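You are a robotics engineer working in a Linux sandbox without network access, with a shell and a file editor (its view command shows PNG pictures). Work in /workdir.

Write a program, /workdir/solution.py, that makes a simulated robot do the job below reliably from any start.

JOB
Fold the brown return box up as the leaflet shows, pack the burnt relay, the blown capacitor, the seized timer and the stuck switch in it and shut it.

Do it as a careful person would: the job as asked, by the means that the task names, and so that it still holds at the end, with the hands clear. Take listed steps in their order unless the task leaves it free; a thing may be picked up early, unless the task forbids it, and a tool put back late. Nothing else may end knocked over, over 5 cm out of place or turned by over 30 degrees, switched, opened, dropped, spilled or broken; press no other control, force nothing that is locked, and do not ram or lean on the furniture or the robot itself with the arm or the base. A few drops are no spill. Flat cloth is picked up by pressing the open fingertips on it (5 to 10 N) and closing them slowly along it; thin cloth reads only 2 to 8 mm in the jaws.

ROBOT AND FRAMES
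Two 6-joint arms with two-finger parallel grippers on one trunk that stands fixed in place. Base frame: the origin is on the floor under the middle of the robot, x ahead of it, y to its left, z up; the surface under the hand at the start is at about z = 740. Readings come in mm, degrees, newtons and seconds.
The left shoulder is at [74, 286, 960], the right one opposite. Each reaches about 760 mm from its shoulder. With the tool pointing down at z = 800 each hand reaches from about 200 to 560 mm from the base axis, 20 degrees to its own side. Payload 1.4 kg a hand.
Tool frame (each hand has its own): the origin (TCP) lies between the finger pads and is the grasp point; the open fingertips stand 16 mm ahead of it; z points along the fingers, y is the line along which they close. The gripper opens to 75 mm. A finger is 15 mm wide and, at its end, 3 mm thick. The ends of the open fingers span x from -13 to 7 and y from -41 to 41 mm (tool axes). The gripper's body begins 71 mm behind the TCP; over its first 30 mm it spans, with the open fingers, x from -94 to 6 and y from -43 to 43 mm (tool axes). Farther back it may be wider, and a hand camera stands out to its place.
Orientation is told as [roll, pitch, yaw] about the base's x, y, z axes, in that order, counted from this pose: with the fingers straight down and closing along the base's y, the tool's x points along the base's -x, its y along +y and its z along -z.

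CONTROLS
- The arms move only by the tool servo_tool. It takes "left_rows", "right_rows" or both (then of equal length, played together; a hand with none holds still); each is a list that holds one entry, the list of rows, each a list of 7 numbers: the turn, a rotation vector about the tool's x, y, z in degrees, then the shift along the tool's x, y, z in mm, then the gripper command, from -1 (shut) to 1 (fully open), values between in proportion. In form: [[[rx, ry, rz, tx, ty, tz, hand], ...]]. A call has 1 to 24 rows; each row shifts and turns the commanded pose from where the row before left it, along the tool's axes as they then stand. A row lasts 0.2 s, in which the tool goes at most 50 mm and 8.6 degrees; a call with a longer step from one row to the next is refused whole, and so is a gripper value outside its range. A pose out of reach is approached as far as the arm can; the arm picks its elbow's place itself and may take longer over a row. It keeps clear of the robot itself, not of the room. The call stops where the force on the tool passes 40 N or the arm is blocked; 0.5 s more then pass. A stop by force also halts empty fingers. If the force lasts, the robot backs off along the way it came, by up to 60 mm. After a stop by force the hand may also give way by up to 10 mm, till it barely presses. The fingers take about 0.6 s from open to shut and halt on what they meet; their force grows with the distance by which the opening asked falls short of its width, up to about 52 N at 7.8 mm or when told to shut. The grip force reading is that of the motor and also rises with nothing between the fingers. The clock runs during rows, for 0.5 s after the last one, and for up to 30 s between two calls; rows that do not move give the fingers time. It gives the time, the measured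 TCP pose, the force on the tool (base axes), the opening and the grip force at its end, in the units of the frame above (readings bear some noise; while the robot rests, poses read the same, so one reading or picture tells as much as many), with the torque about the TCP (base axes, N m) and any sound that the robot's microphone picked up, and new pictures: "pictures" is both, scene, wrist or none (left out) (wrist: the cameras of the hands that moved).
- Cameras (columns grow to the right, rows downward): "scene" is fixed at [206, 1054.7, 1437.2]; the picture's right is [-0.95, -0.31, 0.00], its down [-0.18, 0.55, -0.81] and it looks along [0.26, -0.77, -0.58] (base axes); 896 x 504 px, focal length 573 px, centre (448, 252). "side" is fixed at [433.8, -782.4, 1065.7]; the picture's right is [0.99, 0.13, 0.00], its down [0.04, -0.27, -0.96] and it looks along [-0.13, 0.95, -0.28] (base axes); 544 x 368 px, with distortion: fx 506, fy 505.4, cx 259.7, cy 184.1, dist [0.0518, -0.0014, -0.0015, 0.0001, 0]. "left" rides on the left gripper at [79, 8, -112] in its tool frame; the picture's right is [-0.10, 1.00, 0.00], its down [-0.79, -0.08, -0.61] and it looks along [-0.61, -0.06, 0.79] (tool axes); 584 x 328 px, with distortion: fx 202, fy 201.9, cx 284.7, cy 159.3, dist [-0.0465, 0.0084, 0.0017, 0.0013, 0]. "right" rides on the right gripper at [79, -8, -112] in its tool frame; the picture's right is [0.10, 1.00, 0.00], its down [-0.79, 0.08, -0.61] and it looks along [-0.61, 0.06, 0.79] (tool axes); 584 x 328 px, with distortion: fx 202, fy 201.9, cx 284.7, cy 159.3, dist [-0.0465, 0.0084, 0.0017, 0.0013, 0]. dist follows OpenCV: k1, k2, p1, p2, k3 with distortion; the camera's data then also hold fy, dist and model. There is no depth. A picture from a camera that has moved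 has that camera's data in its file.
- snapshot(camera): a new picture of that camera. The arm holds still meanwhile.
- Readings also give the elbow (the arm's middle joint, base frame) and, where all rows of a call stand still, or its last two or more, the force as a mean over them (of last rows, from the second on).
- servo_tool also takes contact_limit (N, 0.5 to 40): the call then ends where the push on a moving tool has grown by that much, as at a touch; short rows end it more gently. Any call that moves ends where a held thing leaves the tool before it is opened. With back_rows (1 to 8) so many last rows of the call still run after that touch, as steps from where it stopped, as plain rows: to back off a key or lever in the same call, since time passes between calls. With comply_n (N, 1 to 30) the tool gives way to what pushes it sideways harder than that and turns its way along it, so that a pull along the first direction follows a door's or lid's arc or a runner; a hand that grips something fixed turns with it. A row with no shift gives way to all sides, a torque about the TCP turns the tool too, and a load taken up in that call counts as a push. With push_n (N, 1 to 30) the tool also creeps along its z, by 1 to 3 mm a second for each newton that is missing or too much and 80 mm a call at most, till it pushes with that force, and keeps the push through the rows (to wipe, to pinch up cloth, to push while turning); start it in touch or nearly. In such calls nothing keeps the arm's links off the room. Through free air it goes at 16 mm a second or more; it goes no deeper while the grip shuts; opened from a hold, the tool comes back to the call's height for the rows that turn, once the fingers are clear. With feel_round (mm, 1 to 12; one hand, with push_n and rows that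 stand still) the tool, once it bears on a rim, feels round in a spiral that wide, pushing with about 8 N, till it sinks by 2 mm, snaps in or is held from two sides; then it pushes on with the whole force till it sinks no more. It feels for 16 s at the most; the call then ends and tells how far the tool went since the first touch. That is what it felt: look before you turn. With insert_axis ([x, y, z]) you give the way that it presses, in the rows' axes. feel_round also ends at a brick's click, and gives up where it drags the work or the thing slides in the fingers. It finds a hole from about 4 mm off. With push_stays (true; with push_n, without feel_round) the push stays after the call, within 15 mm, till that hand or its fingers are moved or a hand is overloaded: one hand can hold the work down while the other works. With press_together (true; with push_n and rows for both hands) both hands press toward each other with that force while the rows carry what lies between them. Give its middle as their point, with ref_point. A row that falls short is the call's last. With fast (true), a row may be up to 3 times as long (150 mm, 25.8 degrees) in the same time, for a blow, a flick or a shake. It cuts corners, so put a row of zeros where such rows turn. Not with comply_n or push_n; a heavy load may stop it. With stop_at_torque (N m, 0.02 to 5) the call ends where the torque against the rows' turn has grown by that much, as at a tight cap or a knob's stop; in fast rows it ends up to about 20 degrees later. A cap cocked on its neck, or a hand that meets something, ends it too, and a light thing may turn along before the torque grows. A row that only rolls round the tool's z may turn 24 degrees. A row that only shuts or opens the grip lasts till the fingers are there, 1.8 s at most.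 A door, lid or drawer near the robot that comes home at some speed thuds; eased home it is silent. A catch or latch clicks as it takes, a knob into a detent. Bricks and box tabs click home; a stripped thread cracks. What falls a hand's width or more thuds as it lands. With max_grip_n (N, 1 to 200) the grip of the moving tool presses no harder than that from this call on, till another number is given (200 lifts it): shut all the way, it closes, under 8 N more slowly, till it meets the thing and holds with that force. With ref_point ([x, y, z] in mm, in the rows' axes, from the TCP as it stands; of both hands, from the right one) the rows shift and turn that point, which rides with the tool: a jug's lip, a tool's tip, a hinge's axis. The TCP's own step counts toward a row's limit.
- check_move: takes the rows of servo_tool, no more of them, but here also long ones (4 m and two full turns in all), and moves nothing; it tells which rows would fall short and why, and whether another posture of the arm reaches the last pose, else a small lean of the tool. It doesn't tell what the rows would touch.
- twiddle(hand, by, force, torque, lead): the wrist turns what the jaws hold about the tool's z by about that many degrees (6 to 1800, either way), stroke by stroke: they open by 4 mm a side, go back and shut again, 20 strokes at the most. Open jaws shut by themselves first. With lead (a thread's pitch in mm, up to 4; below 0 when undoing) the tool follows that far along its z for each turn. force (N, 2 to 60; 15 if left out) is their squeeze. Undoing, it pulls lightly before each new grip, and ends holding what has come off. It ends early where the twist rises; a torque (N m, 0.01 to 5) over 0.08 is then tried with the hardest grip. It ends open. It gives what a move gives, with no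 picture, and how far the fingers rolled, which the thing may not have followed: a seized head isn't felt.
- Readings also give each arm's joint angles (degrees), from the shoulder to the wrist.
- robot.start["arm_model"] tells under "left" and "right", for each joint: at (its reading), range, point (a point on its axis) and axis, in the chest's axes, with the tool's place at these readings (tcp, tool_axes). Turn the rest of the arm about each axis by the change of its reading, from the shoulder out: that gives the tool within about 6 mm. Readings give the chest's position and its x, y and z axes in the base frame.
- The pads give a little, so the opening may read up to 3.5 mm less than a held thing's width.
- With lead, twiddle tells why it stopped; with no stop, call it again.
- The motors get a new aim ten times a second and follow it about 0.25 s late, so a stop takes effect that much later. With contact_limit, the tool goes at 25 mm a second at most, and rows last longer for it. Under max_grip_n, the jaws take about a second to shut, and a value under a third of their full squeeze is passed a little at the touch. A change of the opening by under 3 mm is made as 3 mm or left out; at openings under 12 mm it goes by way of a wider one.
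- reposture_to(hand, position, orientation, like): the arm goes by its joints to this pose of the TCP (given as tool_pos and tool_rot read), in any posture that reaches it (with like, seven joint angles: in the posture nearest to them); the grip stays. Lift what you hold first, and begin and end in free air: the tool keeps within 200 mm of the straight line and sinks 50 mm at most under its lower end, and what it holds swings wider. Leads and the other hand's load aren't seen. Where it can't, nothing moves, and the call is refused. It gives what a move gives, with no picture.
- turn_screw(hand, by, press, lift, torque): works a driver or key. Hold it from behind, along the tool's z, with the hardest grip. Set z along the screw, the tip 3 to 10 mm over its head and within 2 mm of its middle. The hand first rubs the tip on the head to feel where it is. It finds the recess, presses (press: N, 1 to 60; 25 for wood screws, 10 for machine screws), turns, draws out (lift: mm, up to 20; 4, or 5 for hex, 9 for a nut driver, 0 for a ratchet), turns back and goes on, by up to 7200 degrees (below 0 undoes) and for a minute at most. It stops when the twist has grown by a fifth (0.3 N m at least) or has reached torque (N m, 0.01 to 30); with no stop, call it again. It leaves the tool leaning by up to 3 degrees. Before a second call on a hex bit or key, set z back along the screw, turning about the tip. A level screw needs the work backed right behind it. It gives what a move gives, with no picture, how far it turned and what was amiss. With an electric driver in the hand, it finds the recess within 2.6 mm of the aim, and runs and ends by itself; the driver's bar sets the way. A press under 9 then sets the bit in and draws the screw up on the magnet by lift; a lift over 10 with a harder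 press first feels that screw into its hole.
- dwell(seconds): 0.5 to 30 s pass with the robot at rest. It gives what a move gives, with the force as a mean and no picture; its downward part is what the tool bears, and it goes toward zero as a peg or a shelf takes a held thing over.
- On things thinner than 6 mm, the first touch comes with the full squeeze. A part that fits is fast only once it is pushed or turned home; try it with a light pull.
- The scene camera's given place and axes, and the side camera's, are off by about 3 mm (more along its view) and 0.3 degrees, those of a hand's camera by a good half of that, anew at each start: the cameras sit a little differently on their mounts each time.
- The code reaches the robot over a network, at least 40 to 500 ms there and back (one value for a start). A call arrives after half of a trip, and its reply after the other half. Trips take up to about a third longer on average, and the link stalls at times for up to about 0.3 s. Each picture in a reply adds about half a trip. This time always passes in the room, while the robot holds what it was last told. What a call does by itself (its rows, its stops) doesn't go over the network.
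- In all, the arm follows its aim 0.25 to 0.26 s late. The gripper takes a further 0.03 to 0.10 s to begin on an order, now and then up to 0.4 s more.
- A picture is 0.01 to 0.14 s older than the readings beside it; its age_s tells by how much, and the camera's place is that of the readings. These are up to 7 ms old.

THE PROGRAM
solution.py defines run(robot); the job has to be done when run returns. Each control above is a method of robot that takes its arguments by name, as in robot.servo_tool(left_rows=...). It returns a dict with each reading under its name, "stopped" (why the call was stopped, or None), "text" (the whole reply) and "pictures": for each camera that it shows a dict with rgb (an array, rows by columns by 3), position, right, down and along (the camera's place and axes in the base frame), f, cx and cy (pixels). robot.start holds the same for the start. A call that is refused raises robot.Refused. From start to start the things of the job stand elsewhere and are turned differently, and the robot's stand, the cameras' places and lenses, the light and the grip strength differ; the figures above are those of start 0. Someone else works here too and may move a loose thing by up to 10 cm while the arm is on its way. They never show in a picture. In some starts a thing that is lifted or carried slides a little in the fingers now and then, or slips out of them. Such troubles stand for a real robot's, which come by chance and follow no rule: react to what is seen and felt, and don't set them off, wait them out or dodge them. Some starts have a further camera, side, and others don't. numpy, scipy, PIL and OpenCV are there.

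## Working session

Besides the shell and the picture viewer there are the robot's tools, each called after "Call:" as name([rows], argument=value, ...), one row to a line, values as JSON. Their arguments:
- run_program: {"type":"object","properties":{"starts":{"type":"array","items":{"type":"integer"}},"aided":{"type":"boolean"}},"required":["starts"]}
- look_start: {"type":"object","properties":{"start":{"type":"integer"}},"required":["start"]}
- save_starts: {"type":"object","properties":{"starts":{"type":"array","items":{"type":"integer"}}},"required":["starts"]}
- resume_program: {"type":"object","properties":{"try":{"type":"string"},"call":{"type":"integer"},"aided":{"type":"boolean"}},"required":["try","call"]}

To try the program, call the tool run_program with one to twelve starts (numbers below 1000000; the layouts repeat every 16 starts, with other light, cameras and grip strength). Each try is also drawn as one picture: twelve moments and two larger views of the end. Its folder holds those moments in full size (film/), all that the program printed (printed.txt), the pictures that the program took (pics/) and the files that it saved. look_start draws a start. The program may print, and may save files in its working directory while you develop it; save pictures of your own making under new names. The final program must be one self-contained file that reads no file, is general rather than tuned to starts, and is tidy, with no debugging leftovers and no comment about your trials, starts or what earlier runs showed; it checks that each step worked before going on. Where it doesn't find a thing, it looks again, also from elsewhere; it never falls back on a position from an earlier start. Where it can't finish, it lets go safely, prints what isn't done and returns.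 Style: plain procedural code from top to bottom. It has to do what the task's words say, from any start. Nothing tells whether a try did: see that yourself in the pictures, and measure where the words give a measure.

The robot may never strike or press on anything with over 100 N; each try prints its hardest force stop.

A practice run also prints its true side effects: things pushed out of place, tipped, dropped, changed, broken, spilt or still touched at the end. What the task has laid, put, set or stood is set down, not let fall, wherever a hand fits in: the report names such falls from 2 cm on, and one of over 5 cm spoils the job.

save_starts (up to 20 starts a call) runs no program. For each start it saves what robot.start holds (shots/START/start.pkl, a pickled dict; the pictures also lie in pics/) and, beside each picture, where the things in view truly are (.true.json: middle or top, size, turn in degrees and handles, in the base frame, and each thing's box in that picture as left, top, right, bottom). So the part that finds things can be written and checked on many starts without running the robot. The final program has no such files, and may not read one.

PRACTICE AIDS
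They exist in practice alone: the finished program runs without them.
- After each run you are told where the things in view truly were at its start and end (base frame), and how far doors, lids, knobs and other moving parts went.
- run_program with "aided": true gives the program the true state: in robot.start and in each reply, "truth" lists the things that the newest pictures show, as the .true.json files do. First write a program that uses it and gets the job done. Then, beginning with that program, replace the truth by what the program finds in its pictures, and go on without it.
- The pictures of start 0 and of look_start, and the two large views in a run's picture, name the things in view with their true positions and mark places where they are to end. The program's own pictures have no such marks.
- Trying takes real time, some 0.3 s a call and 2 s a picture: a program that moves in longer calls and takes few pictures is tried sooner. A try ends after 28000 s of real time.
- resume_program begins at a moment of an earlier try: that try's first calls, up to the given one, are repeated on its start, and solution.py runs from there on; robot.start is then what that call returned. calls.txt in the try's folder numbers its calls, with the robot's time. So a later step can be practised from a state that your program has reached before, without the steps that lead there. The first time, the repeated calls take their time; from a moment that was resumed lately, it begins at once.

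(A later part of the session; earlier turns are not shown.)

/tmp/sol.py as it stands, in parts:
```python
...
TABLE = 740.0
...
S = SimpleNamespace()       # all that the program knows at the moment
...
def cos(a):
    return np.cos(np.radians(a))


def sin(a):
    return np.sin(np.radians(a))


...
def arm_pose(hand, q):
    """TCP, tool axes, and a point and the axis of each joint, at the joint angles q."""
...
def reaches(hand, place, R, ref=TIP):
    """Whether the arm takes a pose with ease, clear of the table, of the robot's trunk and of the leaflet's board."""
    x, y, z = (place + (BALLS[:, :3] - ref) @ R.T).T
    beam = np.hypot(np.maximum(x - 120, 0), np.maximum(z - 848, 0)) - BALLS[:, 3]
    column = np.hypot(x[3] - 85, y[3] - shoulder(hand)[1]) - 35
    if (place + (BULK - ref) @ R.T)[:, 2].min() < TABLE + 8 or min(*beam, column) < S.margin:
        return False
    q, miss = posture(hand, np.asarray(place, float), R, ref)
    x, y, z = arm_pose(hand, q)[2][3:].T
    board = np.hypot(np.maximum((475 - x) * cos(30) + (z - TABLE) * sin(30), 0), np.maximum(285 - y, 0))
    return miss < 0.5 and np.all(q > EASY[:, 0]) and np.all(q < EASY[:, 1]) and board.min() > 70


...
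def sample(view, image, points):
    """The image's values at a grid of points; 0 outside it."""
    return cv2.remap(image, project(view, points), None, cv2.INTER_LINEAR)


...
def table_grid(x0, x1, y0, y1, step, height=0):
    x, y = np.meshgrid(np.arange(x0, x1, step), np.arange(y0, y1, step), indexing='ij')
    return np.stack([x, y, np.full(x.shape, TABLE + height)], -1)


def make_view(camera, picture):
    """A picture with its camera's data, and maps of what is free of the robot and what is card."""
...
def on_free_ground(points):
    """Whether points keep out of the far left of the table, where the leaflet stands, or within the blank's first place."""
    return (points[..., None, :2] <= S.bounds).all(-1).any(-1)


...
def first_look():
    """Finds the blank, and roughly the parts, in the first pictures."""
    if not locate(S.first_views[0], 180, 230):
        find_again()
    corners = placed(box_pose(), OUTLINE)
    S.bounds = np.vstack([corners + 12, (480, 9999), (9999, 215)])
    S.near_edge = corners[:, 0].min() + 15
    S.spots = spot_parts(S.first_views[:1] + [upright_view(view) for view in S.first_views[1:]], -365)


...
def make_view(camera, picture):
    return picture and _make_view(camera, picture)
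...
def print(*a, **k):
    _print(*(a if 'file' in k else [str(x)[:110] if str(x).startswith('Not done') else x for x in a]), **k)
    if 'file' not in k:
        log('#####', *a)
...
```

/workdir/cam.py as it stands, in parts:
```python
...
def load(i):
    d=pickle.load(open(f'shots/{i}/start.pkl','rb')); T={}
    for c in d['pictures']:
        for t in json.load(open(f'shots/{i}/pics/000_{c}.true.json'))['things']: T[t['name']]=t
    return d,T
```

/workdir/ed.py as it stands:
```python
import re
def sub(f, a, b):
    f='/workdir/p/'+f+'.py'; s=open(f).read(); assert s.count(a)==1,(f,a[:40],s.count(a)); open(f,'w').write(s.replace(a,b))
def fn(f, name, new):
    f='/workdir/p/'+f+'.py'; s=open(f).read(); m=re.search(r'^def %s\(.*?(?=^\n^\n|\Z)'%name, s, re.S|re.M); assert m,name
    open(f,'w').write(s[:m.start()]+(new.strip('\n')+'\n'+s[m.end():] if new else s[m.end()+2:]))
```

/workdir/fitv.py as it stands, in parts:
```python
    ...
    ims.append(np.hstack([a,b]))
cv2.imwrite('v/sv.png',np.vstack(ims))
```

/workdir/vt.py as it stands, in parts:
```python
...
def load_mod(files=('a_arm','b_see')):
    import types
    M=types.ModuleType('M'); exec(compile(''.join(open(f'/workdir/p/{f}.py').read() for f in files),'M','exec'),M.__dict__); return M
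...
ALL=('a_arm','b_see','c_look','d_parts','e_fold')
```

```bash
cd /workdir && sed -n 330,640p p/e_fold.py; cat p/z_debug.py
```

```text
def seat_tabs(wall):
    """Holds the doubled wall lightly and pushes it down till both tabs have clicked, then presses its top square."""
    R = across('right', wall, S.V)
    for u, squeeze, push in ((0, 9, 30), (0, 14, 35), (40, 12, 33), (-40, 12, 33)):
        if S.clicks < 2:
            move('right', [to(wall + u * S.U + lag('right'), R)], step=15)
            grip('right', squeeze)
            ahead = lag('right') * [1, 1, 0]
            move('right', [pressing('right', tip('right') + ahead - 0.25 * push * UP, R, -push * UP)], step=5)
            move('right', [to(tip('right') + ahead, R), to(None, gap=20)], step=15)
    release('right', 22 if S.clicks > 1 else 60, 70 * UP)
    unpin('left')
    rest('left')
    if S.clicks < 2:
        raise Trouble('the tabs did not click into their slots')
    for name in ('front wall', 'wall top', 'inner wall', 'left front ear', 'right front ear', 'left side', 'right side'):
        expect(name, 90)
    top, R = wall + 2 * S.V + 28 * UP, across('right', wall, S.U)
    move('right', [to(top + 18 * UP, R, 40)])
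    settle('right', top + 12 * UP)
    ahead = lag('right') * [1, 1, 0]
    move('right', [to(top + ahead), pressing('right', top + ahead, R, -34 * UP)], step=5)
    move('right', [to(top + ahead, R), to(top + 45 * UP)], step=20)


def fold_front():
    bring(MAIN_STATION)
    if fold('front wall') < 10:
        rock(-1)
        expect('front wall', 22)
    S.clicks = 0
    seat_tabs(roll_front())
    look('right', 14, 4)


# ---------------------------------------------------------------- the lid

def bend_back():
    """Bends the back wall a little, so that the lid floats over the table."""
    bring(MAIN_STATION)
    rock(1)
    expect('back wall', 16)
    expect('lid', 1)
    go('right', at(0, 20, 110), upright(S.heading), 75)
    look('right', 14, 4, [('back wall', 0, 36)] + [(side + ' back ear', 60, 100) for side in HANDS])
    if fold('back wall') < 8:
        for side in HANDS:
            if fold(side + ' back ear') < 84:
                fold_ear(side, 1)
        raise Trouble('the back wall did not bend')


def fold_on_lid(hand, name, u, v, out, length, peak, press, pitch):
    """Gets under a panel of the floating lid, holds the lid down with the other hand and folds the panel."""
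    holder = OTHER[hand]
    K = crease(at(u, v, 1.5), out)
    held = poise(holder, -u / 6, 192, out, sweeping_start(hand, K, length, pitch), above=85)
    look(hand)
    K.middle = at(u, v, 1.5)
    get_under(hand, K, length, 22)
    pin(holder, *held, 22, 4 * out)
    sweep(hand, K, length, peak, press, fold(name) < 40)
    unpin(holder)
    expect(name, 90 if press else 50)
    if press:
        place, R = at(0, 160, 105), across(holder, S.origin, out, 12, out)
        go(holder, place, swing_to_reach(holder, out, [(place, R)]) @ R)
    look(holder if press else hand, 10, 3, [(name, 0, 112), ('back wall', 0, 36)])


def fold_wing(side):
    for _ in range(3):
        bring(WING_STATIONS[side])
        fold_on_lid(side, side + ' wing', 86.7 * SIGN[side], 220, SIGN[side] * S.U, 42, 124, 15, 18)
        if fold(side + ' wing') > 85:
            return
    if fold(side + ' wing') < 78:
        raise Trouble('the %s wing does not stand' % side)


def fold_flap():
    """Folds the flap only so far that it stays springy and will hold the lid shut."""
    for _ in range(3):
        bring(MAIN_STATION)
        fold_on_lid('left', 'flap', 0, 283.7, S.V, 40, 102, 0, 0)
        if fold('flap') > 37:
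            return
    raise Trouble('the flap did not fold')


def behind_lid(wall, lid, r, off):
    """The point off the lid's outer face, r from its crease, with the back wall and the lid at these angles."""
    return on_panel('lid', 0, 130.4 + r, -off, {'back wall': wall, 'lid': lid})


def raise_back():
    bring(MAIN_STATION)
    R = across('left', at(0, 200), S.V, 50)
    pin('right', *poise('right', 0, 5, S.V, (at(0, 350, 90), R, 0), 18, 75))
    look('left', unsure=[('back wall', 0, 56)])
    wall, lid = fold('back wall'), fold('lid')
    under = behind_lid(wall, lid, 125, 18)
    under[2] = max(under[2], TABLE + 3)
    move('left', [to(under + 70 * S.V), to(under)], step=20)
    move('left', [to(behind_lid(wall + (90 - wall) * k, lid, 120, 12 - 9 * k)) for k in (0.2, 0.4, 0.6, 0.8, 1)]
         + [to(behind_lid(90, *point)) for point in ((lid, 120, 25), (0, 25, 25), (0, 20, 3), (0, 20, -18))], step=20)
    move('left', [to(at(0, 150, 80)), to(at(0, 280, 90))])
    unpin('right')
    expect('back wall', 30)
    expect('lid', 3)
    look('right', 14, 4, [('back wall', 10, 70), ('lid', 0, 36)])
    if fold('back wall') < 21:
        raise Trouble('the back wall did not come up')


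# ---------------------------------------------------------------- packing and shutting

SLOTS = ((38, 32), (-38, 32), (38, -27), (-38, -27))


def in_tray(place):
    return np.all(np.abs(in_box(place)[:2]) < (90, 80))


def parts_in_box():
    """Where in the box the right hand's camera sees parts."""
    go('right', at(-10, -15, 95), upright(0, 5), 75)
    view = look('right')
    return [in_box(part.place) for part in parts_near(righted(view, S.fit[3:6]), S.origin, 100, PART_TOP + 3)
            if in_tray(part.place)]


def pack_part(part):
    slot = max(SLOTS, key=lambda slot: min(apart(np.array([*slot, 0]), S.packed), 50))
    goal = at(*slot, 3)
    taken = take_part(part, [(goal, S.heading - 90, 25)], S.spots)
    if not taken:
        S.spots.append(part.place)
    elif taken[1] is not goal:
        if put_down(*taken, 65):
            S.spots.append(taken[1])
    elif carry(taken[0], at(*slot, S.level + 68), taken[2], S.level + 68):
        look(taken[0])
        if put_down(taken[0], at(*slot, 3), taken[2], 0):
            S.packed.append(np.array([*slot, 0]))


def pack():
    bring(MAIN_STATION)
    rest('left')
    S.room_at = lambda place: off_blank(place, box_pose()) > 40
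    S.spots, S.parked, S.surveys = S.spots + S.parked, [], 0
    for _ in range(24):
        if not S.spots or len(S.packed) >= len(PARTS) and not S.surveys:
            if len(parts_in_box()) >= len(PARTS) or len(S.packed) >= len(PARTS) and S.surveys:
                return
            S.spots = [spot for spot in survey() if not in_tray(spot)]
            continue
        spot = S.spots.pop()
        seen = [part for part in inspect(spot) if not in_tray(part.place)]
        if seen and not (in_tray(spot) and apart(seen[0].place, S.spots) < 30):
            S.spots = [spot for spot in S.spots if apart(spot, [seen[0].place]) > 30]
            if len(S.packed) >= len(PARTS):
                S.packed = parts_in_box()
            pack_part(seen[0])
        elif in_tray(spot):
            S.packed.append(in_box(spot))
    raise Trouble('only %d of the parts are in the box' % len(S.packed))


def by_hinge(ahead, above):
    return at(0, 81.5 - ahead, 50.4 + above)


def move_both(left, right, left_ref, right_ref, step):
    play({'left': spread('left', left, left_ref, step, 8), 'right': spread('right', right, right_ref, step, 8)})


def lean_lid_over(L, low):
    """The left hand's open jaws stand the back wall up and tip the lid over the tray, which the right hand stops."""
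    R = across('right', at(0, -80), -S.V, 45)
    go_both((at(0, 350, 60), L, 75), (at(0, -140, 75), R, 0))
    look('right', unsure=[('back wall', 10, 90), ('lid', 0, 80)])
    stop = at(0, -86, 28) + lag('right')
    look('left')
    back = at(0, 83, 30)
    move_both([to(back + 200 * S.V)], [to(stop - 25 * S.V), to(stop)], low, TIP, 15)
    move_both([pressing('left', back + v * S.V, L, -2.5 * S.V - down * UP, low) for v, down in ((55, 0), (25, 1), (0, 2))],
              [pressing('right', stop, R, 2 * S.V, rows=10)], low, TIP, 14)
    move_both([pressing('left', tip('left', low), L, -S.V - 2.2 * UP, low)],
              [to(stop, R, rows=2), to(stop - 60 * S.V + 30 * UP), to(stop - 50 * S.V + 95 * UP, R, 30)], low, TIP, 25)
    expect('back wall', 90)
    expect('lid', 62)
    look('right', unsure=[('lid', 46, 82), ('flap', 26, 100)])


def tuck_flap(L, low):
    """The right hand's jaws take the corner between lid and flap, fold the flap in and lower it behind the front wall."""
    R = across('right', at(0, -80), -S.V, 45)
    under = pad(R, -S.V, 30)
    back, ahead = tip('left', low), lag('right', under)
    move('right', [to(on_panel('flap', 0, 283.7 + 27, lift) + ahead, R) for lift in (-22, -2)], under, step=12)
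    for stage in (((162, 34, 0.5, 1), (153, 27, 2, 1)), ((145, 25, 3, 1), (143, 24, 3.5, 1)), ((142, 23, 3.5, 1), (142, 2, 3.5, 3))):
        given = (tip('left', low) - back) @ S.V
        move_both([pressing('left', back, L, -(1 + push) * S.V - (1 + down) * UP, low, rows=4) for _, _, push, down in stage],
                  [pressing('right', by_hinge(x - given, z), R, push * S.V - down * UP, under, rows=4)
                   for x, z, push, down in stage], low, under, 12)
    move_both([pressing('left', back, L, -2 * S.V - 7 * UP, low, rows=3)],
              [to(None, rows=3), to(by_hinge(160, 8), R, rows=4), to(by_hinge(200, 25)), to(by_hinge(190, 70))], low, under, 15)
    believe(np.r_[at(0, given), S.fit[3:]])


def shut_lid():
    if misplaced(box_pose(), MAIN_STATION) > 4:
        bring(MAIN_STATION)
    L = across('left', at(0, 80), S.V, 38)
    low = pad(L, S.V, 75)
    lean_lid_over(L, low)
    tuck_flap(L, low)
    R, rim = across('right', at(0, -67), S.V), at(0, -67, 52)
    go('right', rim + 45 * UP, R, 22, clear=0)
    ahead = lag('right') * [1, 1, 0]
    move('right', [to(rim + ahead), pressing('right', rim + ahead, R, -10 * UP)], step=8)
    down = tip('right')[2] < rim[2] + 12
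    move('left', [to(tip('left', low) + 5 * S.V, L), to(tip('left', low) + 40 * S.V + 60 * UP)], low, step=15)
    move('right', [to(rim + ahead, R), to(rim + 20 * UP, rows=3), to(rim + 95 * UP - 20 * S.V, R, 75)], step=15)
    rest('left')
    expect('lid', 90)
    expect('flap', 88)
    look('right', 14, 4, [('lid', 30, 94), ('back wall', 50, 92)])
    if not down or fold('lid') + fold('back wall') < 164:
        expect('flap', 55)
        raise Trouble('the lid does not stay shut')


# ---------------------------------------------------------------- the job

STEPS = [('find the box', first_look), ('clear the table', clear_table),
         ('bend the left side', bend_side, 'left'), ('bend the right side', bend_side, 'right'),
         ('raise the left side', raise_side, 'left'), ('raise the right side', raise_side, 'right'),
         ('fold in the right front ear', fold_ear, 'right', -1), ('fold in the left front ear', fold_ear, 'left', -1),
         ('fold in the right back ear', fold_ear, 'right', 1), ('fold in the left back ear', fold_ear, 'left', 1),
         ('fold the front wall', fold_front), ('bend the back wall', bend_back),
         ('fold the right wing', fold_wing, 'right'), ('fold the left wing', fold_wing, 'left'),
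         ('fold the flap', fold_flap), ('raise the back wall', raise_back),
         ('pack the parts', pack), ('shut the lid', shut_lid)]
ATTEMPTS = 4


def begin(robot):
    S.robot, S.reply = robot, robot.start
    S.command = {hand: read_pose(hand) for hand in HANDS}
    S.gap = {hand: opening(hand) for hand in HANDS}
    S.twist, S.pinned, S.carrying, S.changed = dict.fromkeys(HANDS, 0), {}, None, []
    S.camera, S.compared, S.offset = 'scene', set(), {camera: np.zeros(3) for camera in ('scene', *HANDS)}
    S.creased = np.zeros(len(PANELS), bool)
    S.spots, S.parked, S.packed, S.missed, S.surveys, S.clicks = [], [], [], [], 0, 0
    S.first_views = [make_view(camera, robot.start['pictures'][camera]) for camera in ('scene', *HANDS)]
    believe(np.r_[430, 130, TABLE, np.zeros(3 + len(PANELS))])


def let_go():
    """Sets down what is carried, and draws both hands back from the box."""
    if S.carrying:
        S.spots.append(S.carrying[1])
        put_down(*S.carrying, 68)
    for hand in sorted(HANDS, key=lambda hand: hand in S.pinned):
        if hand in S.pinned:
            unpin(hand)
        elif tip(hand)[2] < TABLE + 70:
            S.command[hand] = read_pose(hand)
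            release(hand, np.clip(opening(hand) + 12, 25, 75), -70 * read_pose(hand)[1][:, 2])


def carry_out(what, step, *arguments):
    """Does a step, and starts it anew after trouble. Tells whether it got done."""
    S.changed, S.margin = [], 10
    for attempt in range(ATTEMPTS):
        try:
            if attempt:
                let_go()
                find_again()
            step(*arguments)
            return True
        except (Trouble, S.robot.Refused) as trouble:
            print('Trouble when trying to %s: %s.' % (what, trouble))
    return False


def run(robot):
    begin(robot)
    todo = list(STEPS)
    while todo and carry_out(*todo[0]):
        todo.pop(0)
    try:
        let_go()
        for hand in HANDS:
            rest(hand)
    except (Trouble, robot.Refused) as trouble:
        print('The hands could not be drawn back: %s.' % trouble)
    print('Not done: %s.' % ', '.join(step[0] for step in todo) if todo else 'The box is folded, packed and shut.')


# ================================================================ DEVELOPMENT ONLY
import sys, time, pickle, base64, zlib, traceback
np.set_printoptions(precision=1, suppress=True, linewidth=250)
D = SimpleNamespace(t0=time.time(), file=open('log.txt', 'a'), T={}, looks=0, step='', n=0)
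SHORT = {'right front ear': 'RFe', 'left front ear': 'LFe', 'right back ear': 'RBe', 'left back ear': 'LBe', 'right side': 'RS',
         'left side': 'LS', 'front wall': 'FW', 'wall top': 'WT', 'inner wall': 'IW', 'back wall': 'BW', 'lid': 'LID',
         'left lid wing': 'LW', 'right lid wing': 'RW', 'lid flap': 'FL', 'left wing': 'LW', 'right wing': 'RW', 'flap': 'FL'}
def log(*a):
    print(*a, file=D.file, flush=True)
def truth_line(r):
    T = {t['name'].replace('brown return box ', ''): t for t in r.get('truth') or []}
    D.T.update(T)
    s = ' '.join('%s=%.0f' % (SHORT[k], t['now']) for k, t in T.items() if k in SHORT and abs(t['now']) > 1.5)
    b = T.get('brown return box')
    return s + (' box(%.0f,%.0f,%.0f,%.0f t%s)' % (*b['centre'], b['yaw'] + 90, b['tilt']) if b else '')
def iv(v):
    return '(' + ','.join('%.0f' % x for x in v) + ')'
class Pictures(dict):
    def __missing__(s, k):
        return None
_make_view = make_view
def make_view(camera, picture):
    return picture and _make_view(camera, picture)
class Proxy:
    def __init__(s, robot):
        s.r, s.start, s.Refused = robot, robot.start, robot.Refused
    def __getattr__(s, name):
        def call(**a):
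            names = [f.name for f in traceback.extract_stack()[:-1]]
            names = [n for n in names[names.index('run_debug') + 1:] if n not in ('play', 'move', 'carry_out', 'look_debug', 'run_plain', '<listcomp>')]
            if name == 'servo_tool' and any(n in names[-1:] for n in PICS):
                a['pictures'] = 'wrist'
            r = getattr(s.r, name)(**a)
            D.n += 1
            old, S.reply = S.reply, r
            if name == 'servo_tool':
                M = np.array([S.U, S.V, UP])
                hands = [h for h in HANDS if h + '_rows' in a]
                extra = [l[:230] for l in r['text'].split('\n') if not l.startswith(('left_', 'right_', 'time_s', 'chest', 'left joints', 'right joints', 'stops so far', 'picture'))]
                log(D.n, '%.0f/%.0f' % (time.time() - D.t0, r['time_s']), '>'.join(names[-2:]), 'r%d' % len(a[hands[0] + '_rows'][0]),
                    *['%s%s e%s F%s o%.0f' % (h[0].upper(), iv(in_box(tip(h))), iv(-M @ lag(h)), iv(M @ force(h)), opening(h)) for h in hands],
                    truth_line(r) if 'pictures' in a else '', *(['\n      !!', extra] if extra else []))
            elif name == 'snapshot':
                log(D.n, '   ', '>'.join(names[-3:-1]), a['camera'], 'TRUE', truth_line(r))
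                D.shot = r
                pickle.dump((a['camera'], {**old, **r}, state()), open('shot%03d.pkl' % D.n, 'wb'))
            S.reply = old
            return r
        return call
def state():
    return pickle.loads(pickle.dumps({k: v for k, v in vars(S).items() if k not in ('robot', 'reply', 'room_at', 'first_views')}))
def fit_line():
    return ' '.join('%s=%.0f' % (SHORT[n], fold(n)) for n in NAMES[1:] if abs(fold(n)) > 1.5) + ' box(%.0f,%.0f,%.0f,%.0f) err%s off%s' % (*S.origin, S.heading, iv(S.fit[3:6]), iv(S.offset[S.camera]))
_look, _locate, _carry_out, _parts_near, _spot_parts, _plan_push = look, locate, carry_out, parts_near, spot_parts, plan_push
def look_debug(camera, shift=8, spin=1.5, unsure=()):
    t = time.process_time()
    try:
        view = _look(camera, shift, spin, unsure)
        _, n, good = support(view, S.fit)
        log('        FIT', fit_line(), 'good %.2f of %d' % (good, n), [shift, spin, list(unsure)] if unsure else '', 'cpu %.1f' % (time.process_time() - t))
        return view
    except Trouble:
        log('        FIT failed', fit_line(), [shift, spin, list(unsure)])
        raise
look = look_debug
def locate(view, *a):
    found = _locate(view, *a)
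    log('        LOCATE', view.camera, found, fit_line())
    return found
def true_parts():
    return ' '.join('%s%s' % (k.split()[1][:3], iv([*t['centre'], t['yaw'], t['tilt']])) for k, t in D.T.items() if k in PARTS)
def parts_near(*a):
    parts = _parts_near(*a)
    log('        PARTS', *['%s%s' % (p.name.split()[1][:3], iv([*p.place[:2], p.yaw])) for p in parts], '| TRUE', true_parts())
    return parts
def spot_parts(*a):
    spots = _spot_parts(*a)
    log('        SPOTS', *[iv(p[:2]) for p in spots], '| TRUE', true_parts())
    return spots
def plan_push(*a):
    t = time.process_time()
    push = _plan_push(*a)
    log('        PUSH', push, '->', pushed(box_pose(), push), 'cpu %.1f' % (time.process_time() - t))
    return push
def carry_out(what, *a):
    k = [s[0] for s in ALL_STEPS].index(what)
    n = D.n
    log('=====', k, what, 'after call', n)
    pickle.dump(state(), open('state%02d.pkl' % k, 'wb'))
    t = S.reply['time_s']
    done = _carry_out(what, *a)
    D.step += '%d:%s/%.0fs%s ' % (k, n, S.reply['time_s'] - t, '' if done else ' FAILED')
    return done
_print = print
def print(*a, **k):
    _print(*(a if 'file' in k else [str(x)[:110] if str(x).startswith('Not done') else x for x in a]), **k)
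    if 'file' not in k:
        log('#####', *a)
ALL_STEPS = list(STEPS)
run_plain, _begin = run, begin
def begin(robot):
    _begin(robot)
    truth_line(robot.start)
    D.n = D.spec[2]
    if D.spec[3]:
        vars(S).update(pickle.loads(zlib.decompress(base64.b64decode(D.spec[3]))))
        S.room_at = lambda place: True
        S.changed, S.margin = [], 10
def run_debug(robot):
    D.spec = min(SPECS, key=lambda spec: abs(spec[0] - robot.start['time_s']))
    STEPS[:] = ALL_STEPS[D.spec[1]:LAST + 1]
    if D.spec[3]:
        robot.start['pictures'] = Pictures()
    try:
        run_plain(Proxy(robot))
    except Exception:
        print(traceback.format_exc()[-900:])
    print(D.step, 'real %.0f' % (time.time() - D.t0))
run = run_debug
```

```bash
cd /workdir && cat mock2.py && cat build.py
```

```text
import sys, os, json, pickle, types, time, numpy as np
from scipy.spatial.transform import Rotation as Rot
d='/tmp/mock/'+sys.argv[1]; os.makedirs(d,exist_ok=True); os.chdir(d); open('log.txt','w')
M=types.ModuleType('M'); exec(compile(open('/tmp/sol.py').read(),'/tmp/sol.py','exec'),M.__dict__); S=M.S
L=int(sys.argv[1]); soft=len(sys.argv)>2 and sys.argv[2]=='soft'
if not soft: M.STIFFNESS=M.STIFFNESS*1000
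st=pickle.load(open(f'/workdir/shots/{L}/start.pkl','rb'))
things={}
import glob
for f in glob.glob(f'/workdir/shots/{L}/pics/*.true.json'):
    for t in json.load(open(f))['things']: things[t['name']]=t
box=things['brown return box']; BOX=np.array([*box['centre'][:2],box['yaw']+90.])
parts={n:[np.array([*things[n]['centre'][:2],740.]),things[n]['yaw']] for n in M.PARTS if n in things}
for a in sys.argv[3:]:
    k,x,y,w=a.split(','); parts[list(parts)[int(k)]]=[np.array([float(x),float(y),740.]),float(w)]
class Refused(Exception): pass
class Mock:
    Refused=Refused
    def __init__(s):
        s._n=0; s.t=0; S.reply=st; s.q={h:M.joints(h) for h in M.HANDS}; s.P={h:M.read_pose(h) for h in M.HANDS}; s.g={h:75 for h in M.HANDS}; s.start=st; s.held=None; s.pics=0; s.w={}
    def reply(s,text='time_s'):
        r={'time_s':round(s.t,1),'stopped':None,'text':text,'pictures':{}}
        for h in M.HANDS:
            p,R=s.P[h]; r[h+'_tool_pos']=p; r[h+'_tool_rot']=Rot.from_matrix(R@M.DOWN.T).as_euler('xyz',degrees=True); r[h+'_force']=[0,0,0]; r[h+'_opening']=max(s.g[h],s.w.get(h,0))
            r[h+'_joint angles']=np.insert(s.q[h],2,0)
        return r
    def dwell(s,seconds): s.t+=seconds; return s.reply()
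    def snapshot(s,camera): s._n+=1; s.t+=0.5; s.pics+=1; return s.reply()
    def servo_tool(s,**a):
        import traceback; names=[f.name for f in traceback.extract_stack()]; s._n+=1
        for h in M.HANDS:
            bad=[]
            for row in a.get(h+'_rows',[[]])[0]:
                assert np.linalg.norm(row[:3])<8.6 and np.linalg.norm(row[3:6])<50, (row,names)
                p,R=s.P[h]; s.P[h]=(p+R@np.array(row[3:6]),R@Rot.from_rotvec(np.radians(row[:3])).as_matrix()); s.g[h]=(row[6]+1)*37.5
                q,e=M.converge(h,*s.P[h],s.q[h]); s.q[h]=q
                x,y,z=(s.P[h][0]+M.BALLS[:,:3]@s.P[h][1].T).T
                body=min(*(np.hypot(np.maximum(x-120,0),np.maximum(z-848,0))-M.BALLS[:,3]),np.hypot(x[3]-85,y[3]-M.shoulder(h)[1])-35)
                x,y,z=M.arm_pose(h,q)[2][3:].T; board=np.hypot(np.maximum((475-x)*0.866+(z-740)*0.5,0),np.maximum(285-y,0)).min()
                if e>1 or q[2]<33 or body<5 or board<60: bad.append((round(e+max(5-body,0)+max(60-board,0)),'e%.0f body%.0f board%.0f'%(e,body,board),q.round(),s.P[h][0].round()))
                if s.held and s.held[0]==h: parts[s.held[1]]=[(s.P[h][0]+s.P[h][1]@M.GRASP)*[1,1,0]+[0,0,740],M.heading(s.P[h][1][:,1])+s.held[2]]
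            if bad: print('   MOCK',s._n,names[-7:-2],h,len(bad),max(bad,key=lambda b:b[0]))
            if h+'_rows' in a:
                if 'grip' in names:
                    s.w[h]=30 if 'take_part' in names else 9 if 'fold_front' in names and 'rock' not in names and 'slide' not in names else 2.2
                    if 'take_part' in names:
                        n=min(parts,key=lambda n:np.linalg.norm(parts[n][0]-s.P[h][0])); s.held=(h,n,parts[n][1]-M.heading(s.P[h][1][:,1]))
                if 'draw_into_reach' in names and 'go' not in names and 'rest' not in names:
                    n=sys._getframe(4).f_locals['part'].name; parts[n][0]=(s.P[h][0]+s.P[h][1]@M.TIP)*[1,1,0]+[0,0,740]; print('drawn',n,parts[n][0])
                if 'release' in names: s.w[h]=0; s.held=None
        s.t+=0.8+0.2*len(a.get('left_rows',a.get('right_rows'))[0]); return s.reply('click, click' if 'seat_tabs' in names else 'time_s')
R=Mock()
def take_view(c): S.robot.snapshot(camera=c); return None
M.take_view=take_view; M.make_view=lambda *a:None; M.upright_view=lambda v:v; M.righted=lambda v,e:v
def look(c,*a,**k): take_view(c)
M.look=look
first=[1]
def locate(view,*a):
    f=S.fit.copy()
    if first: f[[0,1,6]]=BOX; first.pop()
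    M.believe(f); return True
M.locate=locate
M.spot_parts=lambda v,e:[p[0].copy() for p in parts.values()]
M.parts_near=lambda v,place,far=130,h=0:sorted([types.SimpleNamespace(name=n,place=p[0].copy(),yaw=p[1],size=M.PARTS[n][:2]) for n,p in parts.items() if np.abs(p[0]-place)[:2].max()<far],key=lambda p:np.linalg.norm(p.place-place))
print('layout',L,BOX,len(parts))
M.run(R); print('time',R.t,'calls',R._n,'pics',R.pics, 'pushes',open('log.txt').read().count('PUSH'))
"""build.py final | [TRY:STEP[:CALL[:STATE]] ...] [last=N] [pics=a,b] [tries=N] [extra=f] [out=f]"""
import sys, base64, zlib, re, glob
src=''.join(open(f'/workdir/p/{f}.py').read() for f in ('a_arm','b_see','c_look','d_parts','e_fold'))
args=[a for a in sys.argv[1:] if '=' not in a]; opts=dict(a.split('=') for a in sys.argv[1:] if '=' in a)
if args[:1]!=['final']:
    specs=[(0,0,0,'')]
    for a in args:
        d,first,*rest=a.split(':'); first=int(first); d=sorted(glob.glob(f'/workdir/runs/{d}*'))[0]
        k=int(rest[1]) if len(rest)>1 else first
        call=int(rest[0]) if rest and rest[0] else int(re.search(r'===== %d .* after call (\d+)'%k,open(d+'/log.txt').read())[1])
        t=float(re.search(r'^%d (\S+) s'%call,open(d+'/calls.txt').read(),re.M)[1])
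        specs.append((t,first,call,base64.b64encode(zlib.compress(open(f'{d}/state{k:02d}.pkl','rb').read())).decode()))
        print('resume',d.split('/')[-1],'call',call,'t',t)
    src+=open('/workdir/p/z_debug.py').read()+f"LAST, PICS, SPECS = {opts.get('last',99)}, {opts['pics'].split(',') if 'pics' in opts else []}, {specs!r}\n"
    src+=f"ATTEMPTS = {opts.get('tries',2)}\n"
    if 'extra' in opts: src+=open(opts['extra']).read()
open(opts.get('out','/workdir/solution.py'),'w').write(src); compile(src,'solution.py','exec'); print(len(src.split('\n')),'lines')
```

```bash
cd /workdir && python3 build.py out=/tmp/sol.py last=1 && for L in 1 3 5 15; do python3 mock2.py $L 2>&1 | tail -6; grep -E "PUSH|#####" /tmp/mock/$L/log.txt; done
```

```text
1988 lines
drawn seized timer [ 591.7 -166.5  740. ]
Trouble when trying to clear the table: the left hand cannot reach its work.
Trouble when trying to clear the table: the left hand cannot reach its work.
Not done: clear the table.
0:0/0s 1:0/122s FAILED  real 6
time 123.30000000000001 calls 65 pics 17 pushes 4
        PUSH [  0.    0.    0.    0.  -68.8 -50.    0.   85. ] -> [434.9  49.5  93. ] cpu 0.7
        PUSH [ 45.  324.    0.   -1.    9.3 -23.1  -5.8  45. ] -> [437.8  26.4  87.2] cpu 0.8
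        PUSH [ 45.  324.    0.   -1.   27.  -66.8 -16.7 130. ] -> [432.7 -40.4  70.5] cpu 0.7
##### Trouble when trying to clear the table: the left hand cannot reach its work.
        PUSH [ 45.  324.    0.   -1.   27.  -66.8 -16.7 130. ] -> [432.7 -40.4  70.5] cpu 0.7
##### Trouble when trying to clear the table: the left hand cannot reach its work.
##### Not done: clear the table.
##### 0:0/0s 1:0/122s FAILED  real 6
layout 3 [396. 269.  18.] 4
Trouble when trying to clear the table: the left hand cannot reach its work.
Trouble when trying to clear the table: the left hand cannot reach its work.
Not done: clear the table.
0:0/0s 1:0/88s FAILED  real 3
time 89.10000000000001 calls 47 pics 11 pushes 2
        PUSH [  0.  205.    0.    0.   77.7 -34.6   0.   85. ] -> [387.1 184.5  18. ] cpu 0.3
##### Trouble when trying to clear the table: the left hand cannot reach its work.
        PUSH [  0.  205.    0.    0.   77.7 -34.6   0.   85. ] -> [387.1 184.5  18. ] cpu 0.3
##### Trouble when trying to clear the table: the left hand cannot reach its work.
##### Not done: clear the table.
##### 0:0/0s 1:0/88s FAILED  real 3
layout 5 [414. 271. 143.] 4
Trouble when trying to clear the table: the left hand cannot reach its work.
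Trouble when trying to clear the table: the left hand cannot reach its work.
Not done: clear the table.
0:0/0s 1:0/109s FAILED  real 4
time 109.70000000000002 calls 55 pics 13 pushes 3
        PUSH [   0.   -55.     0.     0.  -113.3  -82.3    0.   140. ] -> [411.6 131.  143. ] cpu 0.6
        PUSH [140.  -55.   -1.    0.  -40.6 -16.4 -12.   80. ] -> [386.7  80.3 131. ] cpu 0.7
##### Trouble when trying to clear the table: the left hand cannot reach its work.
        PUSH [140.  -55.   -1.    0.  -40.6 -16.4 -12.   80. ] -> [386.7  80.3 131. ] cpu 0.8
##### Trouble when trying to clear the table: the left hand cannot reach its work.
##### Not done: clear the table.
##### 0:0/0s 1:0/109s FAILED  real 4
drawn blown capacitor [597.7  -7.  740. ]
Trouble when trying to clear the table: the left hand cannot reach its work.
Trouble when trying to clear the table: the left hand cannot reach its work.
Not done: clear the table.
0:0/0s 1:0/126s FAILED  real 4
time 126.50000000000001 calls 61 pics 15 pushes 3
        PUSH [-50.    0.    0.    0.   77.7 -34.6   0.   85. ] -> [434.8 159.6  13. ] cpu 0.2
        PUSH [-128.   200.     1.     0.    97.6  -39.4  -13.6  130. ] -> [404.5  73.8  -0.6] cpu 0.1
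##### Trouble when trying to clear the table: the left hand cannot reach its work.
        PUSH [-128.   200.     1.     0.    97.6  -39.4  -13.6  130. ] -> [404.5  73.8  -0.6] cpu 0.1
##### Trouble when trying to clear the table: the left hand cannot reach its work.
##### Not done: clear the table.
##### 0:0/0s 1:0/126s FAILED  real 4
```

```bash
cd /workdir && python3 - <<'E'
import json,glob
for L in range(16):
    things={}
    for f in glob.glob(f'shots/{L}/pics/*.true.json'):
        for t in json.load(open(f))['things']: things[t['name']]=t
    if L==0: print([k for k in things if 'brown' not in k])
    b=things['brown return box']
    o=[(k,t) for k,t in things.items() if 'leaf' in k or 'board' in k]
    print(L,[round(x) for x in b['centre'][:2]],b['yaw']+90,[(k,t.get('centre'),t.get('size'),t.get('yaw')) for k,t in o])
E
cat t24b.py | head -60
```

```text
['burnt relay', 'blown capacitor', 'seized timer', 'stuck switch']
0 [341, 112] 4.0 []
1 [501, 103] 93.0 []
2 [365, 168] -3.0 []
3 [396, 269] 18.0 []
4 [395, 129] 0.0 []
5 [414, 271] 143.0 []
6 [305, 264] -19.0 []
7 [387, 219] 87.0 []
8 [312, 97] -4.0 []
9 [347, 311] -7.0 []
10 [404, 145] 14.0 []
11 [338, 290] -18.0 []
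12 [482, 32] -72.0 []
13 [308, 142] -7.0 []
14 [396, 243] 9.0 []
15 [451, 243] 13.0 []
from vt import *
M=load_mod(ALL); S=M.S; S.margin=10
def info(hand,place,R):
    q,miss=M.posture(hand,place,R); x,y,z=M.arm_pose(hand,q)[2][3:].T
    board=np.hypot(np.maximum((475-x)*0.866+(z-740)*0.5,0),np.maximum(285-y,0)).min()
    low=(place+(M.BULK-M.TIP)@R.T)[:,2].min()-740
    return miss,board,low,np.minimum(q-M.EASY[:,0],M.EASY[:,1]-q).min()
for st in ((400,-10,0),(425,-10,0),(415,15,0),(400,-10,-10),(400,-10,10),(400,-30,0),(415,-5,0),(390,-25,0)):
    M.believe(np.r_[st[0],st[1],740,0,0,0,st[2],np.zeros(14)])
    for side in ['left']:
        s=M.SIGN[side]; K=M.crease(M.at(91.5*s,0,1.5),s*S.U); out=''
        for pitch in (0,10,20,30,40):
            K.swing=M.turn(K.out*(-1 if side=='left' else 1),pitch)
            I=np.array([info(side,M.arc(K,a,49+r),M.finger(side,K,a)) for a,r in ((8,25),(45,70),(100,0),(160,25))])
            out+=' | %d: m%.0f b%.0f l%.0f q%.0f'%(pitch,I[:,0].max(),I[:,1].min(),I[:,2].min(),I[:,3].min())
        h=M.OTHER[side]; p=M.at(-40*s,0,3); R=M.across(h,p,K.out,26,K.out)
        try: T=M.swing_to_reach(h,K.out,[(p+90*M.UP,R),(p+30*K.out,R)]); w=np.degrees(np.arccos((np.trace(T)-1)/2))
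        except M.Trouble: w=-1
        print(st,side[0],out,'holder swing %.0f'%w)
```

```bash
cd /workdir && python3 - <<'E'
from vt import *
import pickle,cv2
M=load_mod(ALL); S=M.S
ims=[]
for L in range(16):
    st=pickle.load(open(f'shots/{L}/start.pkl','rb')); S.reply=st
    v=M.make_view('scene',st['pictures']['scene'])
    g=M.table_grid(150,900,-100,650,2.5)[::-1,::-1]
    im=np.ascontiguousarray(M.sample(v,v.rgb,g))
    def px(x,y): return int((650-y)/2.5),int((900-x)/2.5)
    cv2.line(im,px(475,285),px(475,650),(255,0,0),1); cv2.line(im,px(475,285),px(900,285),(255,0,0),1)
    cv2.putText(im,str(L),(5,20),0,0.7,(255,255,0),2)
    ims.append(im)
cv2.imwrite('v/sv.png',np.vstack([np.hstack(ims[i:i+4]) for i in range(0,16,4)])[...,::-1])
E
```

```text
(no output)
```

View /workdir/v/sv.png

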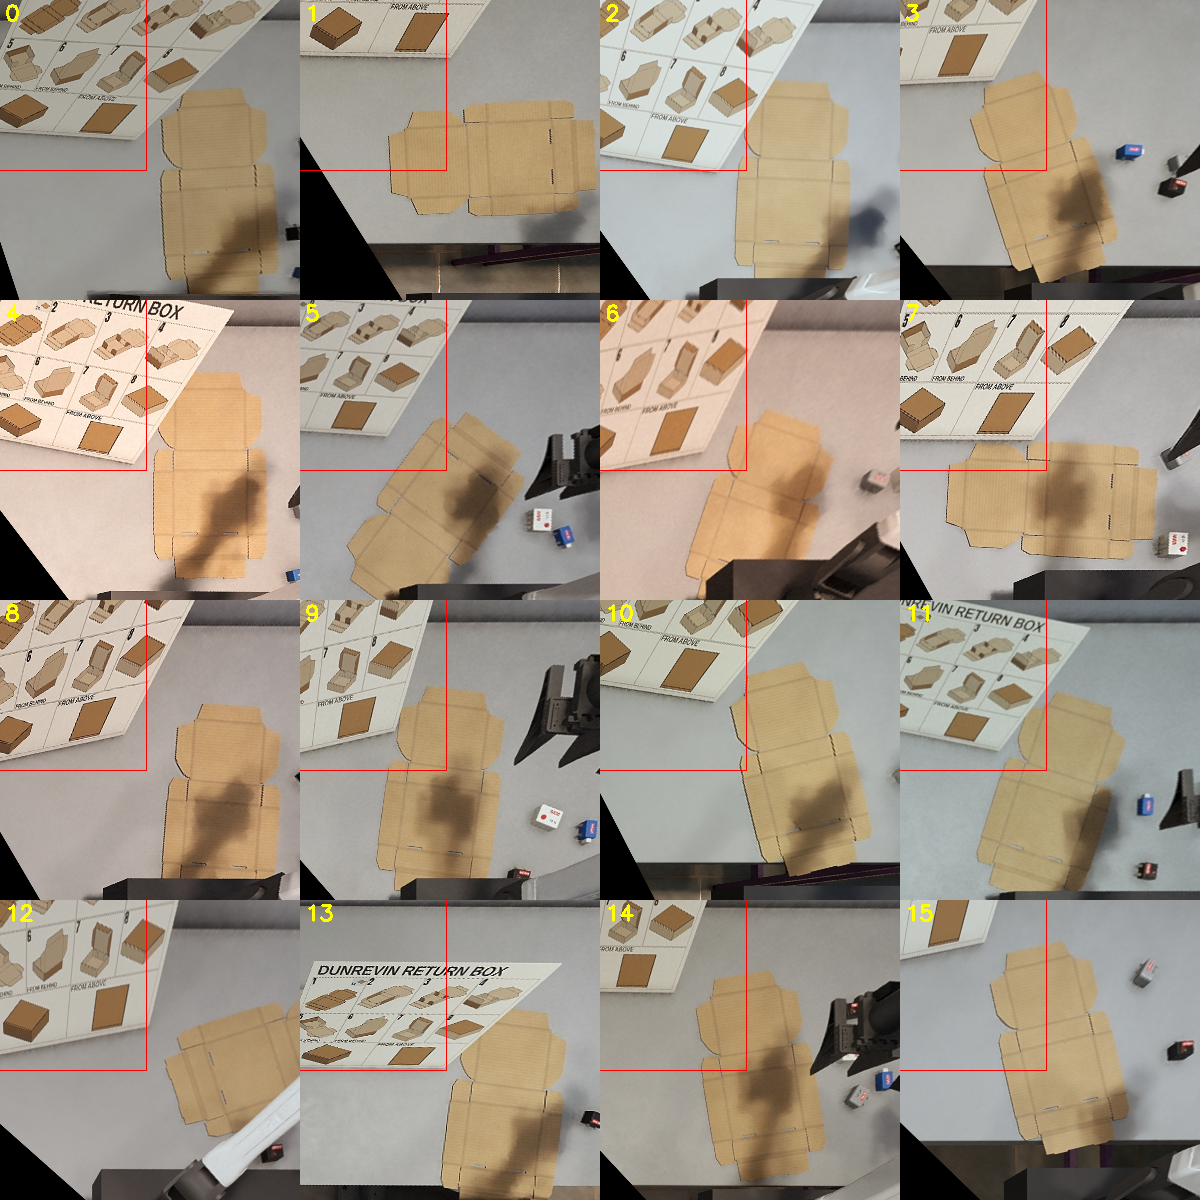

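```bash
cd /workdir && python3 - <<'E'
from ed import *
sub('a_arm','''    x, y, z = arm_pose(hand, q)[2][3:].T
    board = np.hypot(np.maximum((475 - x) * cos(30) + (z - TABLE) * sin(30), 0), np.maximum(285 - y, 0))
''','''    x, y, z = (S.board[:, None] - arm_pose(hand, q)[2][3:]).T
    board = np.hypot(np.maximum(x * cos(30) - z * sin(30), 0), np.maximum(y, 0))
''')
sub('d_parts','''    S.bounds = np.vstack([corners + 12, (480, 9999), (9999, 215)])
''','''    S.bounds = np.vstack([corners + 12, (474, 9999), (9999, 215)])
    far_left = table_grid(475, 800, 285, 560, 12)
    S.board = far_left[~on_free_ground(far_left)]       # where the foot of the leaflet's board may be
''')
sub('z_debug','''        S.room_at = lambda place: True
''','''        S.room_at = lambda place: True
        S.board = vars(S).get('board', np.array([[475, 285, 740.0]]))
''')
E
sed -i 's/x,y,z=M.arm_pose(h,q)\[2\]\[3:\].T; board=.*/x,y,z=(S.board[:,None]-M.arm_pose(h,q)[2][3:]).T; board=np.hypot(np.maximum(x*0.866-z*0.5,0),np.maximum(y,0)).min()/' mock2.py
python3 build.py out=/tmp/sol.py && for L in 0 1 2 3 4 5 6 7 8 9 10 11 12 13 14 15; do echo $L; done | xargs -P2 -I{} sh -c 'python3 mock2.py {} > /tmp/m{}.txt 2>&1'; for L in $(seq 0 15); do cut -c1-210 /tmp/m$L.txt | grep -v '^0:0'; done
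```

```text
1991 lines
layout 0 [341. 112.   4.] 4
   MOCK 253 ['slide', 'rest', 'go', 'move', 'play'] left 1 (0, 'e0 body233 board316', array([35., 59., 33., 73., 86., 34.]), array([467., -27., 905.]))
The box is folded, packed and shut.
time 674.8000000000009 calls 378 pics 84 pushes 1
layout 1 [501. 103.  93.] 4
drawn seized timer [ 698. -195.  740.]
drawn seized timer [ 591.7 -166.5  740. ]
drawn seized timer [ 591.7 -166.5  740. ]
   MOCK 297 ['slide', 'rest', 'go', 'move', 'play'] left 1 (0, 'e0 body233 board402', array([35., 59., 33., 73., 86., 34.]), array([467., -27., 905.]))
The box is folded, packed and shut.
time 766.8000000000013 calls 422 pics 98 pushes 8
layout 2 [365. 168.  -3.] 4
   MOCK 245 ['slide', 'rest', 'go', 'move', 'play'] left 1 (0, 'e0 body233 board349', array([35., 59., 33., 73., 86., 34.]), array([467., -27., 905.]))
The box is folded, packed and shut.
time 668.0000000000008 calls 370 pics 82 pushes 1
layout 3 [396. 269.  18.] 4
   MOCK 257 ['slide', 'rest', 'go', 'move', 'play'] left 1 (0, 'e0 body233 board464', array([35., 59., 33., 73., 86., 34.]), array([467., -27., 905.]))
The box is folded, packed and shut.
time 686.400000000001 calls 382 pics 86 pushes 3
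layout 4 [395. 129.   0.] 4
   MOCK 265 ['slide', 'rest', 'go', 'move', 'play'] left 1 (0, 'e0 body233 board316', array([35., 59., 33., 73., 86., 34.]), array([467., -27., 905.]))
The box is folded, packed and shut.
time 703.400000000001 calls 390 pics 86 pushes 1
layout 5 [414. 271. 143.] 4
   MOCK 307 ['slide', 'rest', 'go', 'move', 'play'] left 1 (0, 'e0 body233 board362', array([35., 59., 33., 73., 86., 34.]), array([467., -27., 905.]))
The box is folded, packed and shut.
time 791.4000000000011 calls 432 pics 100 pushes 10
layout 6 [305. 264. -19.] 4
   MOCK 252 ['slide', 'rest', 'go', 'move', 'play'] left 1 (0, 'e0 body233 board375', array([35., 59., 33., 73., 86., 34.]), array([467., -27., 905.]))
The box is folded, packed and shut.
time 677.0000000000009 calls 377 pics 84 pushes 2
layout 7 [387. 219.  87.] 4
drawn stuck switch [182. 100. 740.]
drawn stuck switch [237.    4.7 740. ]
drawn stuck switch [237.    4.7 740. ]
   MOCK 295 ['slide', 'rest', 'go', 'move', 'play'] left 1 (0, 'e0 body233 board348', array([35., 59., 33., 73., 86., 34.]), array([467., -27., 905.]))
The box is folded, packed and shut.
time 760.8000000000013 calls 420 pics 96 pushes 7
layout 8 [312.  97.  -4.] 4
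   MOCK 244 ['slide', 'rest', 'go', 'move', 'play'] left 1 (0, 'e0 body233 board316', array([35., 59., 33., 73., 86., 34.]), array([467., -27., 905.]))
The box is folded, packed and shut.
time 662.4000000000007 calls 369 pics 82 pushes 1
layout 9 [347. 311.  -7.] 4
   MOCK 263 ['slide', 'rest', 'go', 'move', 'play'] left 1 (0, 'e0 body233 board432', array([35., 59., 33., 73., 86., 34.]), array([467., -27., 905.]))
The box is folded, packed and shut.
time 702.000000000001 calls 388 pics 86 pushes 2
layout 10 [404. 145.  14.] 4
   MOCK 250 ['slide', 'rest', 'go', 'move', 'play'] left 1 (0, 'e0 body233 board382', array([35., 59., 33., 73., 86., 34.]), array([467., -27., 905.]))
The box is folded, packed and shut.
time 667.8000000000008 calls 375 pics 84 pushes 2
layout 11 [338. 290. -18.] 4
   MOCK 262 ['slide', 'rest', 'go', 'move', 'play'] left 1 (0, 'e0 body233 board402', array([35., 59., 33., 73., 86., 34.]), array([467., -27., 905.]))
The box is folded, packed and shut.
time 693.400000000001 calls 387 pics 86 pushes 2
layout 12 [482.  32. -72.] 4
   MOCK 275 ['slide', 'rest', 'go', 'move', 'play'] left 1 (0, 'e0 body233 board316', array([35., 59., 33., 73., 86., 34.]), array([467., -27., 905.]))
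The box is folded, packed and shut.
time 727.1000000000014 calls 400 pics 91 pushes 5
layout 13 [308. 142.  -7.] 4
   MOCK 243 ['slide', 'rest', 'go', 'move', 'play'] left 1 (0, 'e0 body233 board316', array([35., 59., 33., 73., 86., 34.]), array([467., -27., 905.]))
The box is folded, packed and shut.
time 658.0000000000007 calls 368 pics 82 pushes 1
layout 14 [396. 243.   9.] 4
   MOCK 143 ['carry_out', 'fold_ear', 'swing_ear', 'move', 'play'] left 1 (4, 'e4 body72 board423', array([ 42.,  29., 116.,  35.,  90., 118.]), array([300.,  31., 784.]))
   MOCK 144 ['fold_ear', 'swing_ear', 'release', 'move', 'play'] left 4 (4, 'e4 body72 board423', array([ 42.,  29., 116.,  35.,  90., 118.]), array([300.,  31., 784.]))
   MOCK 260 ['slide', 'rest', 'go', 'move', 'play'] left 1 (0, 'e0 body233 board450', array([35., 59., 33., 73., 86., 34.]), array([467., -27., 905.]))
The box is folded, packed and shut.
time 704.200000000001 calls 385 pics 84 pushes 1
layout 15 [451. 243.  13.] 4
drawn blown capacitor [693.  48. 740.]
drawn blown capacitor [597.7  -7.  740. ]
drawn blown capacitor [597.7  -7.  740. ]
   MOCK 265 ['slide', 'rest', 'go', 'move', 'play'] left 1 (0, 'e0 body233 board462', array([35., 59., 33., 73., 86., 34.]), array([467., -27., 905.]))
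The box is folded, packed and shut.
time 706.8000000000011 calls 390 pics 88 pushes 3
```

```bash
cd /workdir && python3 build.py 055:13 last=14 tries=1
```

```text
resume 055_start104 call 374 t 666.4
1991 lines
```

Call:
resume_program(try="055_start104", call=374, aided=true)

```text
start 104: the program ran to its end; ended at 802 s after 75 calls; force stops 0; side effects: none; picture: runs/061_start104/film.png
truly, at the start (base frame, mm): brown return box middle [312.0, 97.0, 741.0], turned -94.0 degrees; burnt relay middle [457.0, -112.0, 750.0], turned 40.0 degrees; brown return box inside top [314.0, 97.0, 743.0], turned -94.0 degrees; blown capacitor middle [372.0, -146.0, 750.0], turned 150.0 degrees; seized timer middle [378.0, -219.0, 751.0], turned -89.0 degrees; stuck switch middle [259.0, -134.0, 750.0], turned 139.0 degrees; brown return box back wall middle [418.0, 89.0, 741.0], turned to -0.0 degrees (shut 90.0, open 0.0); brown return box right side middle [303.0, -18.0, 741.0], turned to 0.0 degrees (shut 90.0, open 0.0); brown return box front wall middle [206.0, 106.0, 741.0], turned to -0.0 degrees (shut 90.0, open 0.0); brown return box left side middle [321.0, 213.0, 741.0], turned to 0.0 degrees (shut 90.0, open 0.0); brown return box wall top middle [178.0, 108.0, 741.0], turned to -0.0 degrees (shut 90.0, open 0.0); brown return box right back ear middle [409.0, -26.0, 741.0], turned to 0.0 degrees (shut 90.0, open 0.0); brown return box left back ear middle [426.0, 205.0, 741.0], turned to 0.0 degrees (shut 90.0, open 0.0); brown return box right front ear middle [196.0, -10.0, 741.0], turned to -0.0 degrees (shut 90.0, open 0.0); brown return box left front ear middle [214.0, 221.0, 741.0], turned to -0.0 degrees (shut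 90.0, open 0.0); brown return box inner wall middle [151.0, 110.0, 741.0], turned to -0.0 degrees (shut 90.0, open 0.0)
truly, at the end (base frame, mm): brown return box middle [389.0, -171.0, 741.0], turned -4.0 degrees; burnt relay middle [542.0, -331.0, 750.0], turned -3.0 degrees; brown return box inside top [389.0, -170.0, 743.0], turned -4.0 degrees; blown capacitor middle [622.0, -260.0, 750.0], turned 176.0 degrees; seized timer middle [550.0, -261.0, 751.0], turned -4.0 degrees; stuck switch middle [625.0, -331.0, 750.0], turned -3.0 degrees; brown return box left front ear middle [322.0, -245.0, 766.0], turned to 89.6 degrees (shut 90.0, open 0.0); brown return box wall top middle [383.0, -250.0, 791.0], turned to 89.5 degrees (shut 90.0, open 0.0); brown return box front wall middle [383.0, -253.0, 766.0], turned to 89.4 degrees (shut 90.0, open 0.0); brown return box inner wall middle [384.0, -246.0, 766.0], turned to 89.6 degrees (shut 90.0, open 0.0); brown return box left side middle [298.0, -165.0, 766.0], turned to 90.9 degrees (shut 90.0, open 0.0); brown return box right front ear middle [445.0, -254.0, 765.0], turned to 89.6 degrees (shut 90.0, open 0.0); brown return box left back ear middle [332.0, -87.0, 766.0], turned to 86.5 degrees (shut 90.0, open 0.0); brown return box right side middle [480.0, -178.0, 766.0], turned to 91.1 degrees (shut 90.0, open 0.0); brown return box lid flap middle [411.0, 113.0, 811.0], turned to 49.5 degrees (shut 90.0, open 0.0); brown return box left lid wing middle [318.0, 36.0, 793.0], turned to 92.5 degrees (shut 90.0, open 0.0)
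truly, parts that move: brown return box back wall turns from 90 (shut) to 0 (open) degrees: -0 at the start, -0 to 54.9 on the way, 15.3 at the end; brown return box right side turns from 90 (shut) to 0 (open) degrees: 0 at the start, 0 to 155.8 on the way, 91.1 at the end; brown return box front wall turns from 90 (shut) to 0 (open) degrees: -0 at the start, -0.1 to 90.7 on the way, 89.4 at the end; brown return box left side turns from 90 (shut) to 0 (open) degrees: 0 at the start, 0 to 161.6 on the way, 90.9 at the end; brown return box wall top turns from 90 (shut) to 0 (open) degrees: -0 at the start, -0.1 to 97.7 on the way, 89.5 at the end; brown return box right back ear turns from 90 (shut) to 0 (open) degrees: 0 at the start, -57.5 to 168.7 on the way, 85.1 at the end; brown return box left back ear turns from 90 (shut) to 0 (open) degrees: 0 at the start, -78.9 to 170.6 on the way, 86.5 at the end; brown return box right front ear turns from 90 (shut) to 0 (open) degrees: -0 at the start, -57.5 to 165.8 on the way, 89.6 at the end
The box is folded, packed and shut.
13:374/85s 14:424/41s  real 3309
```

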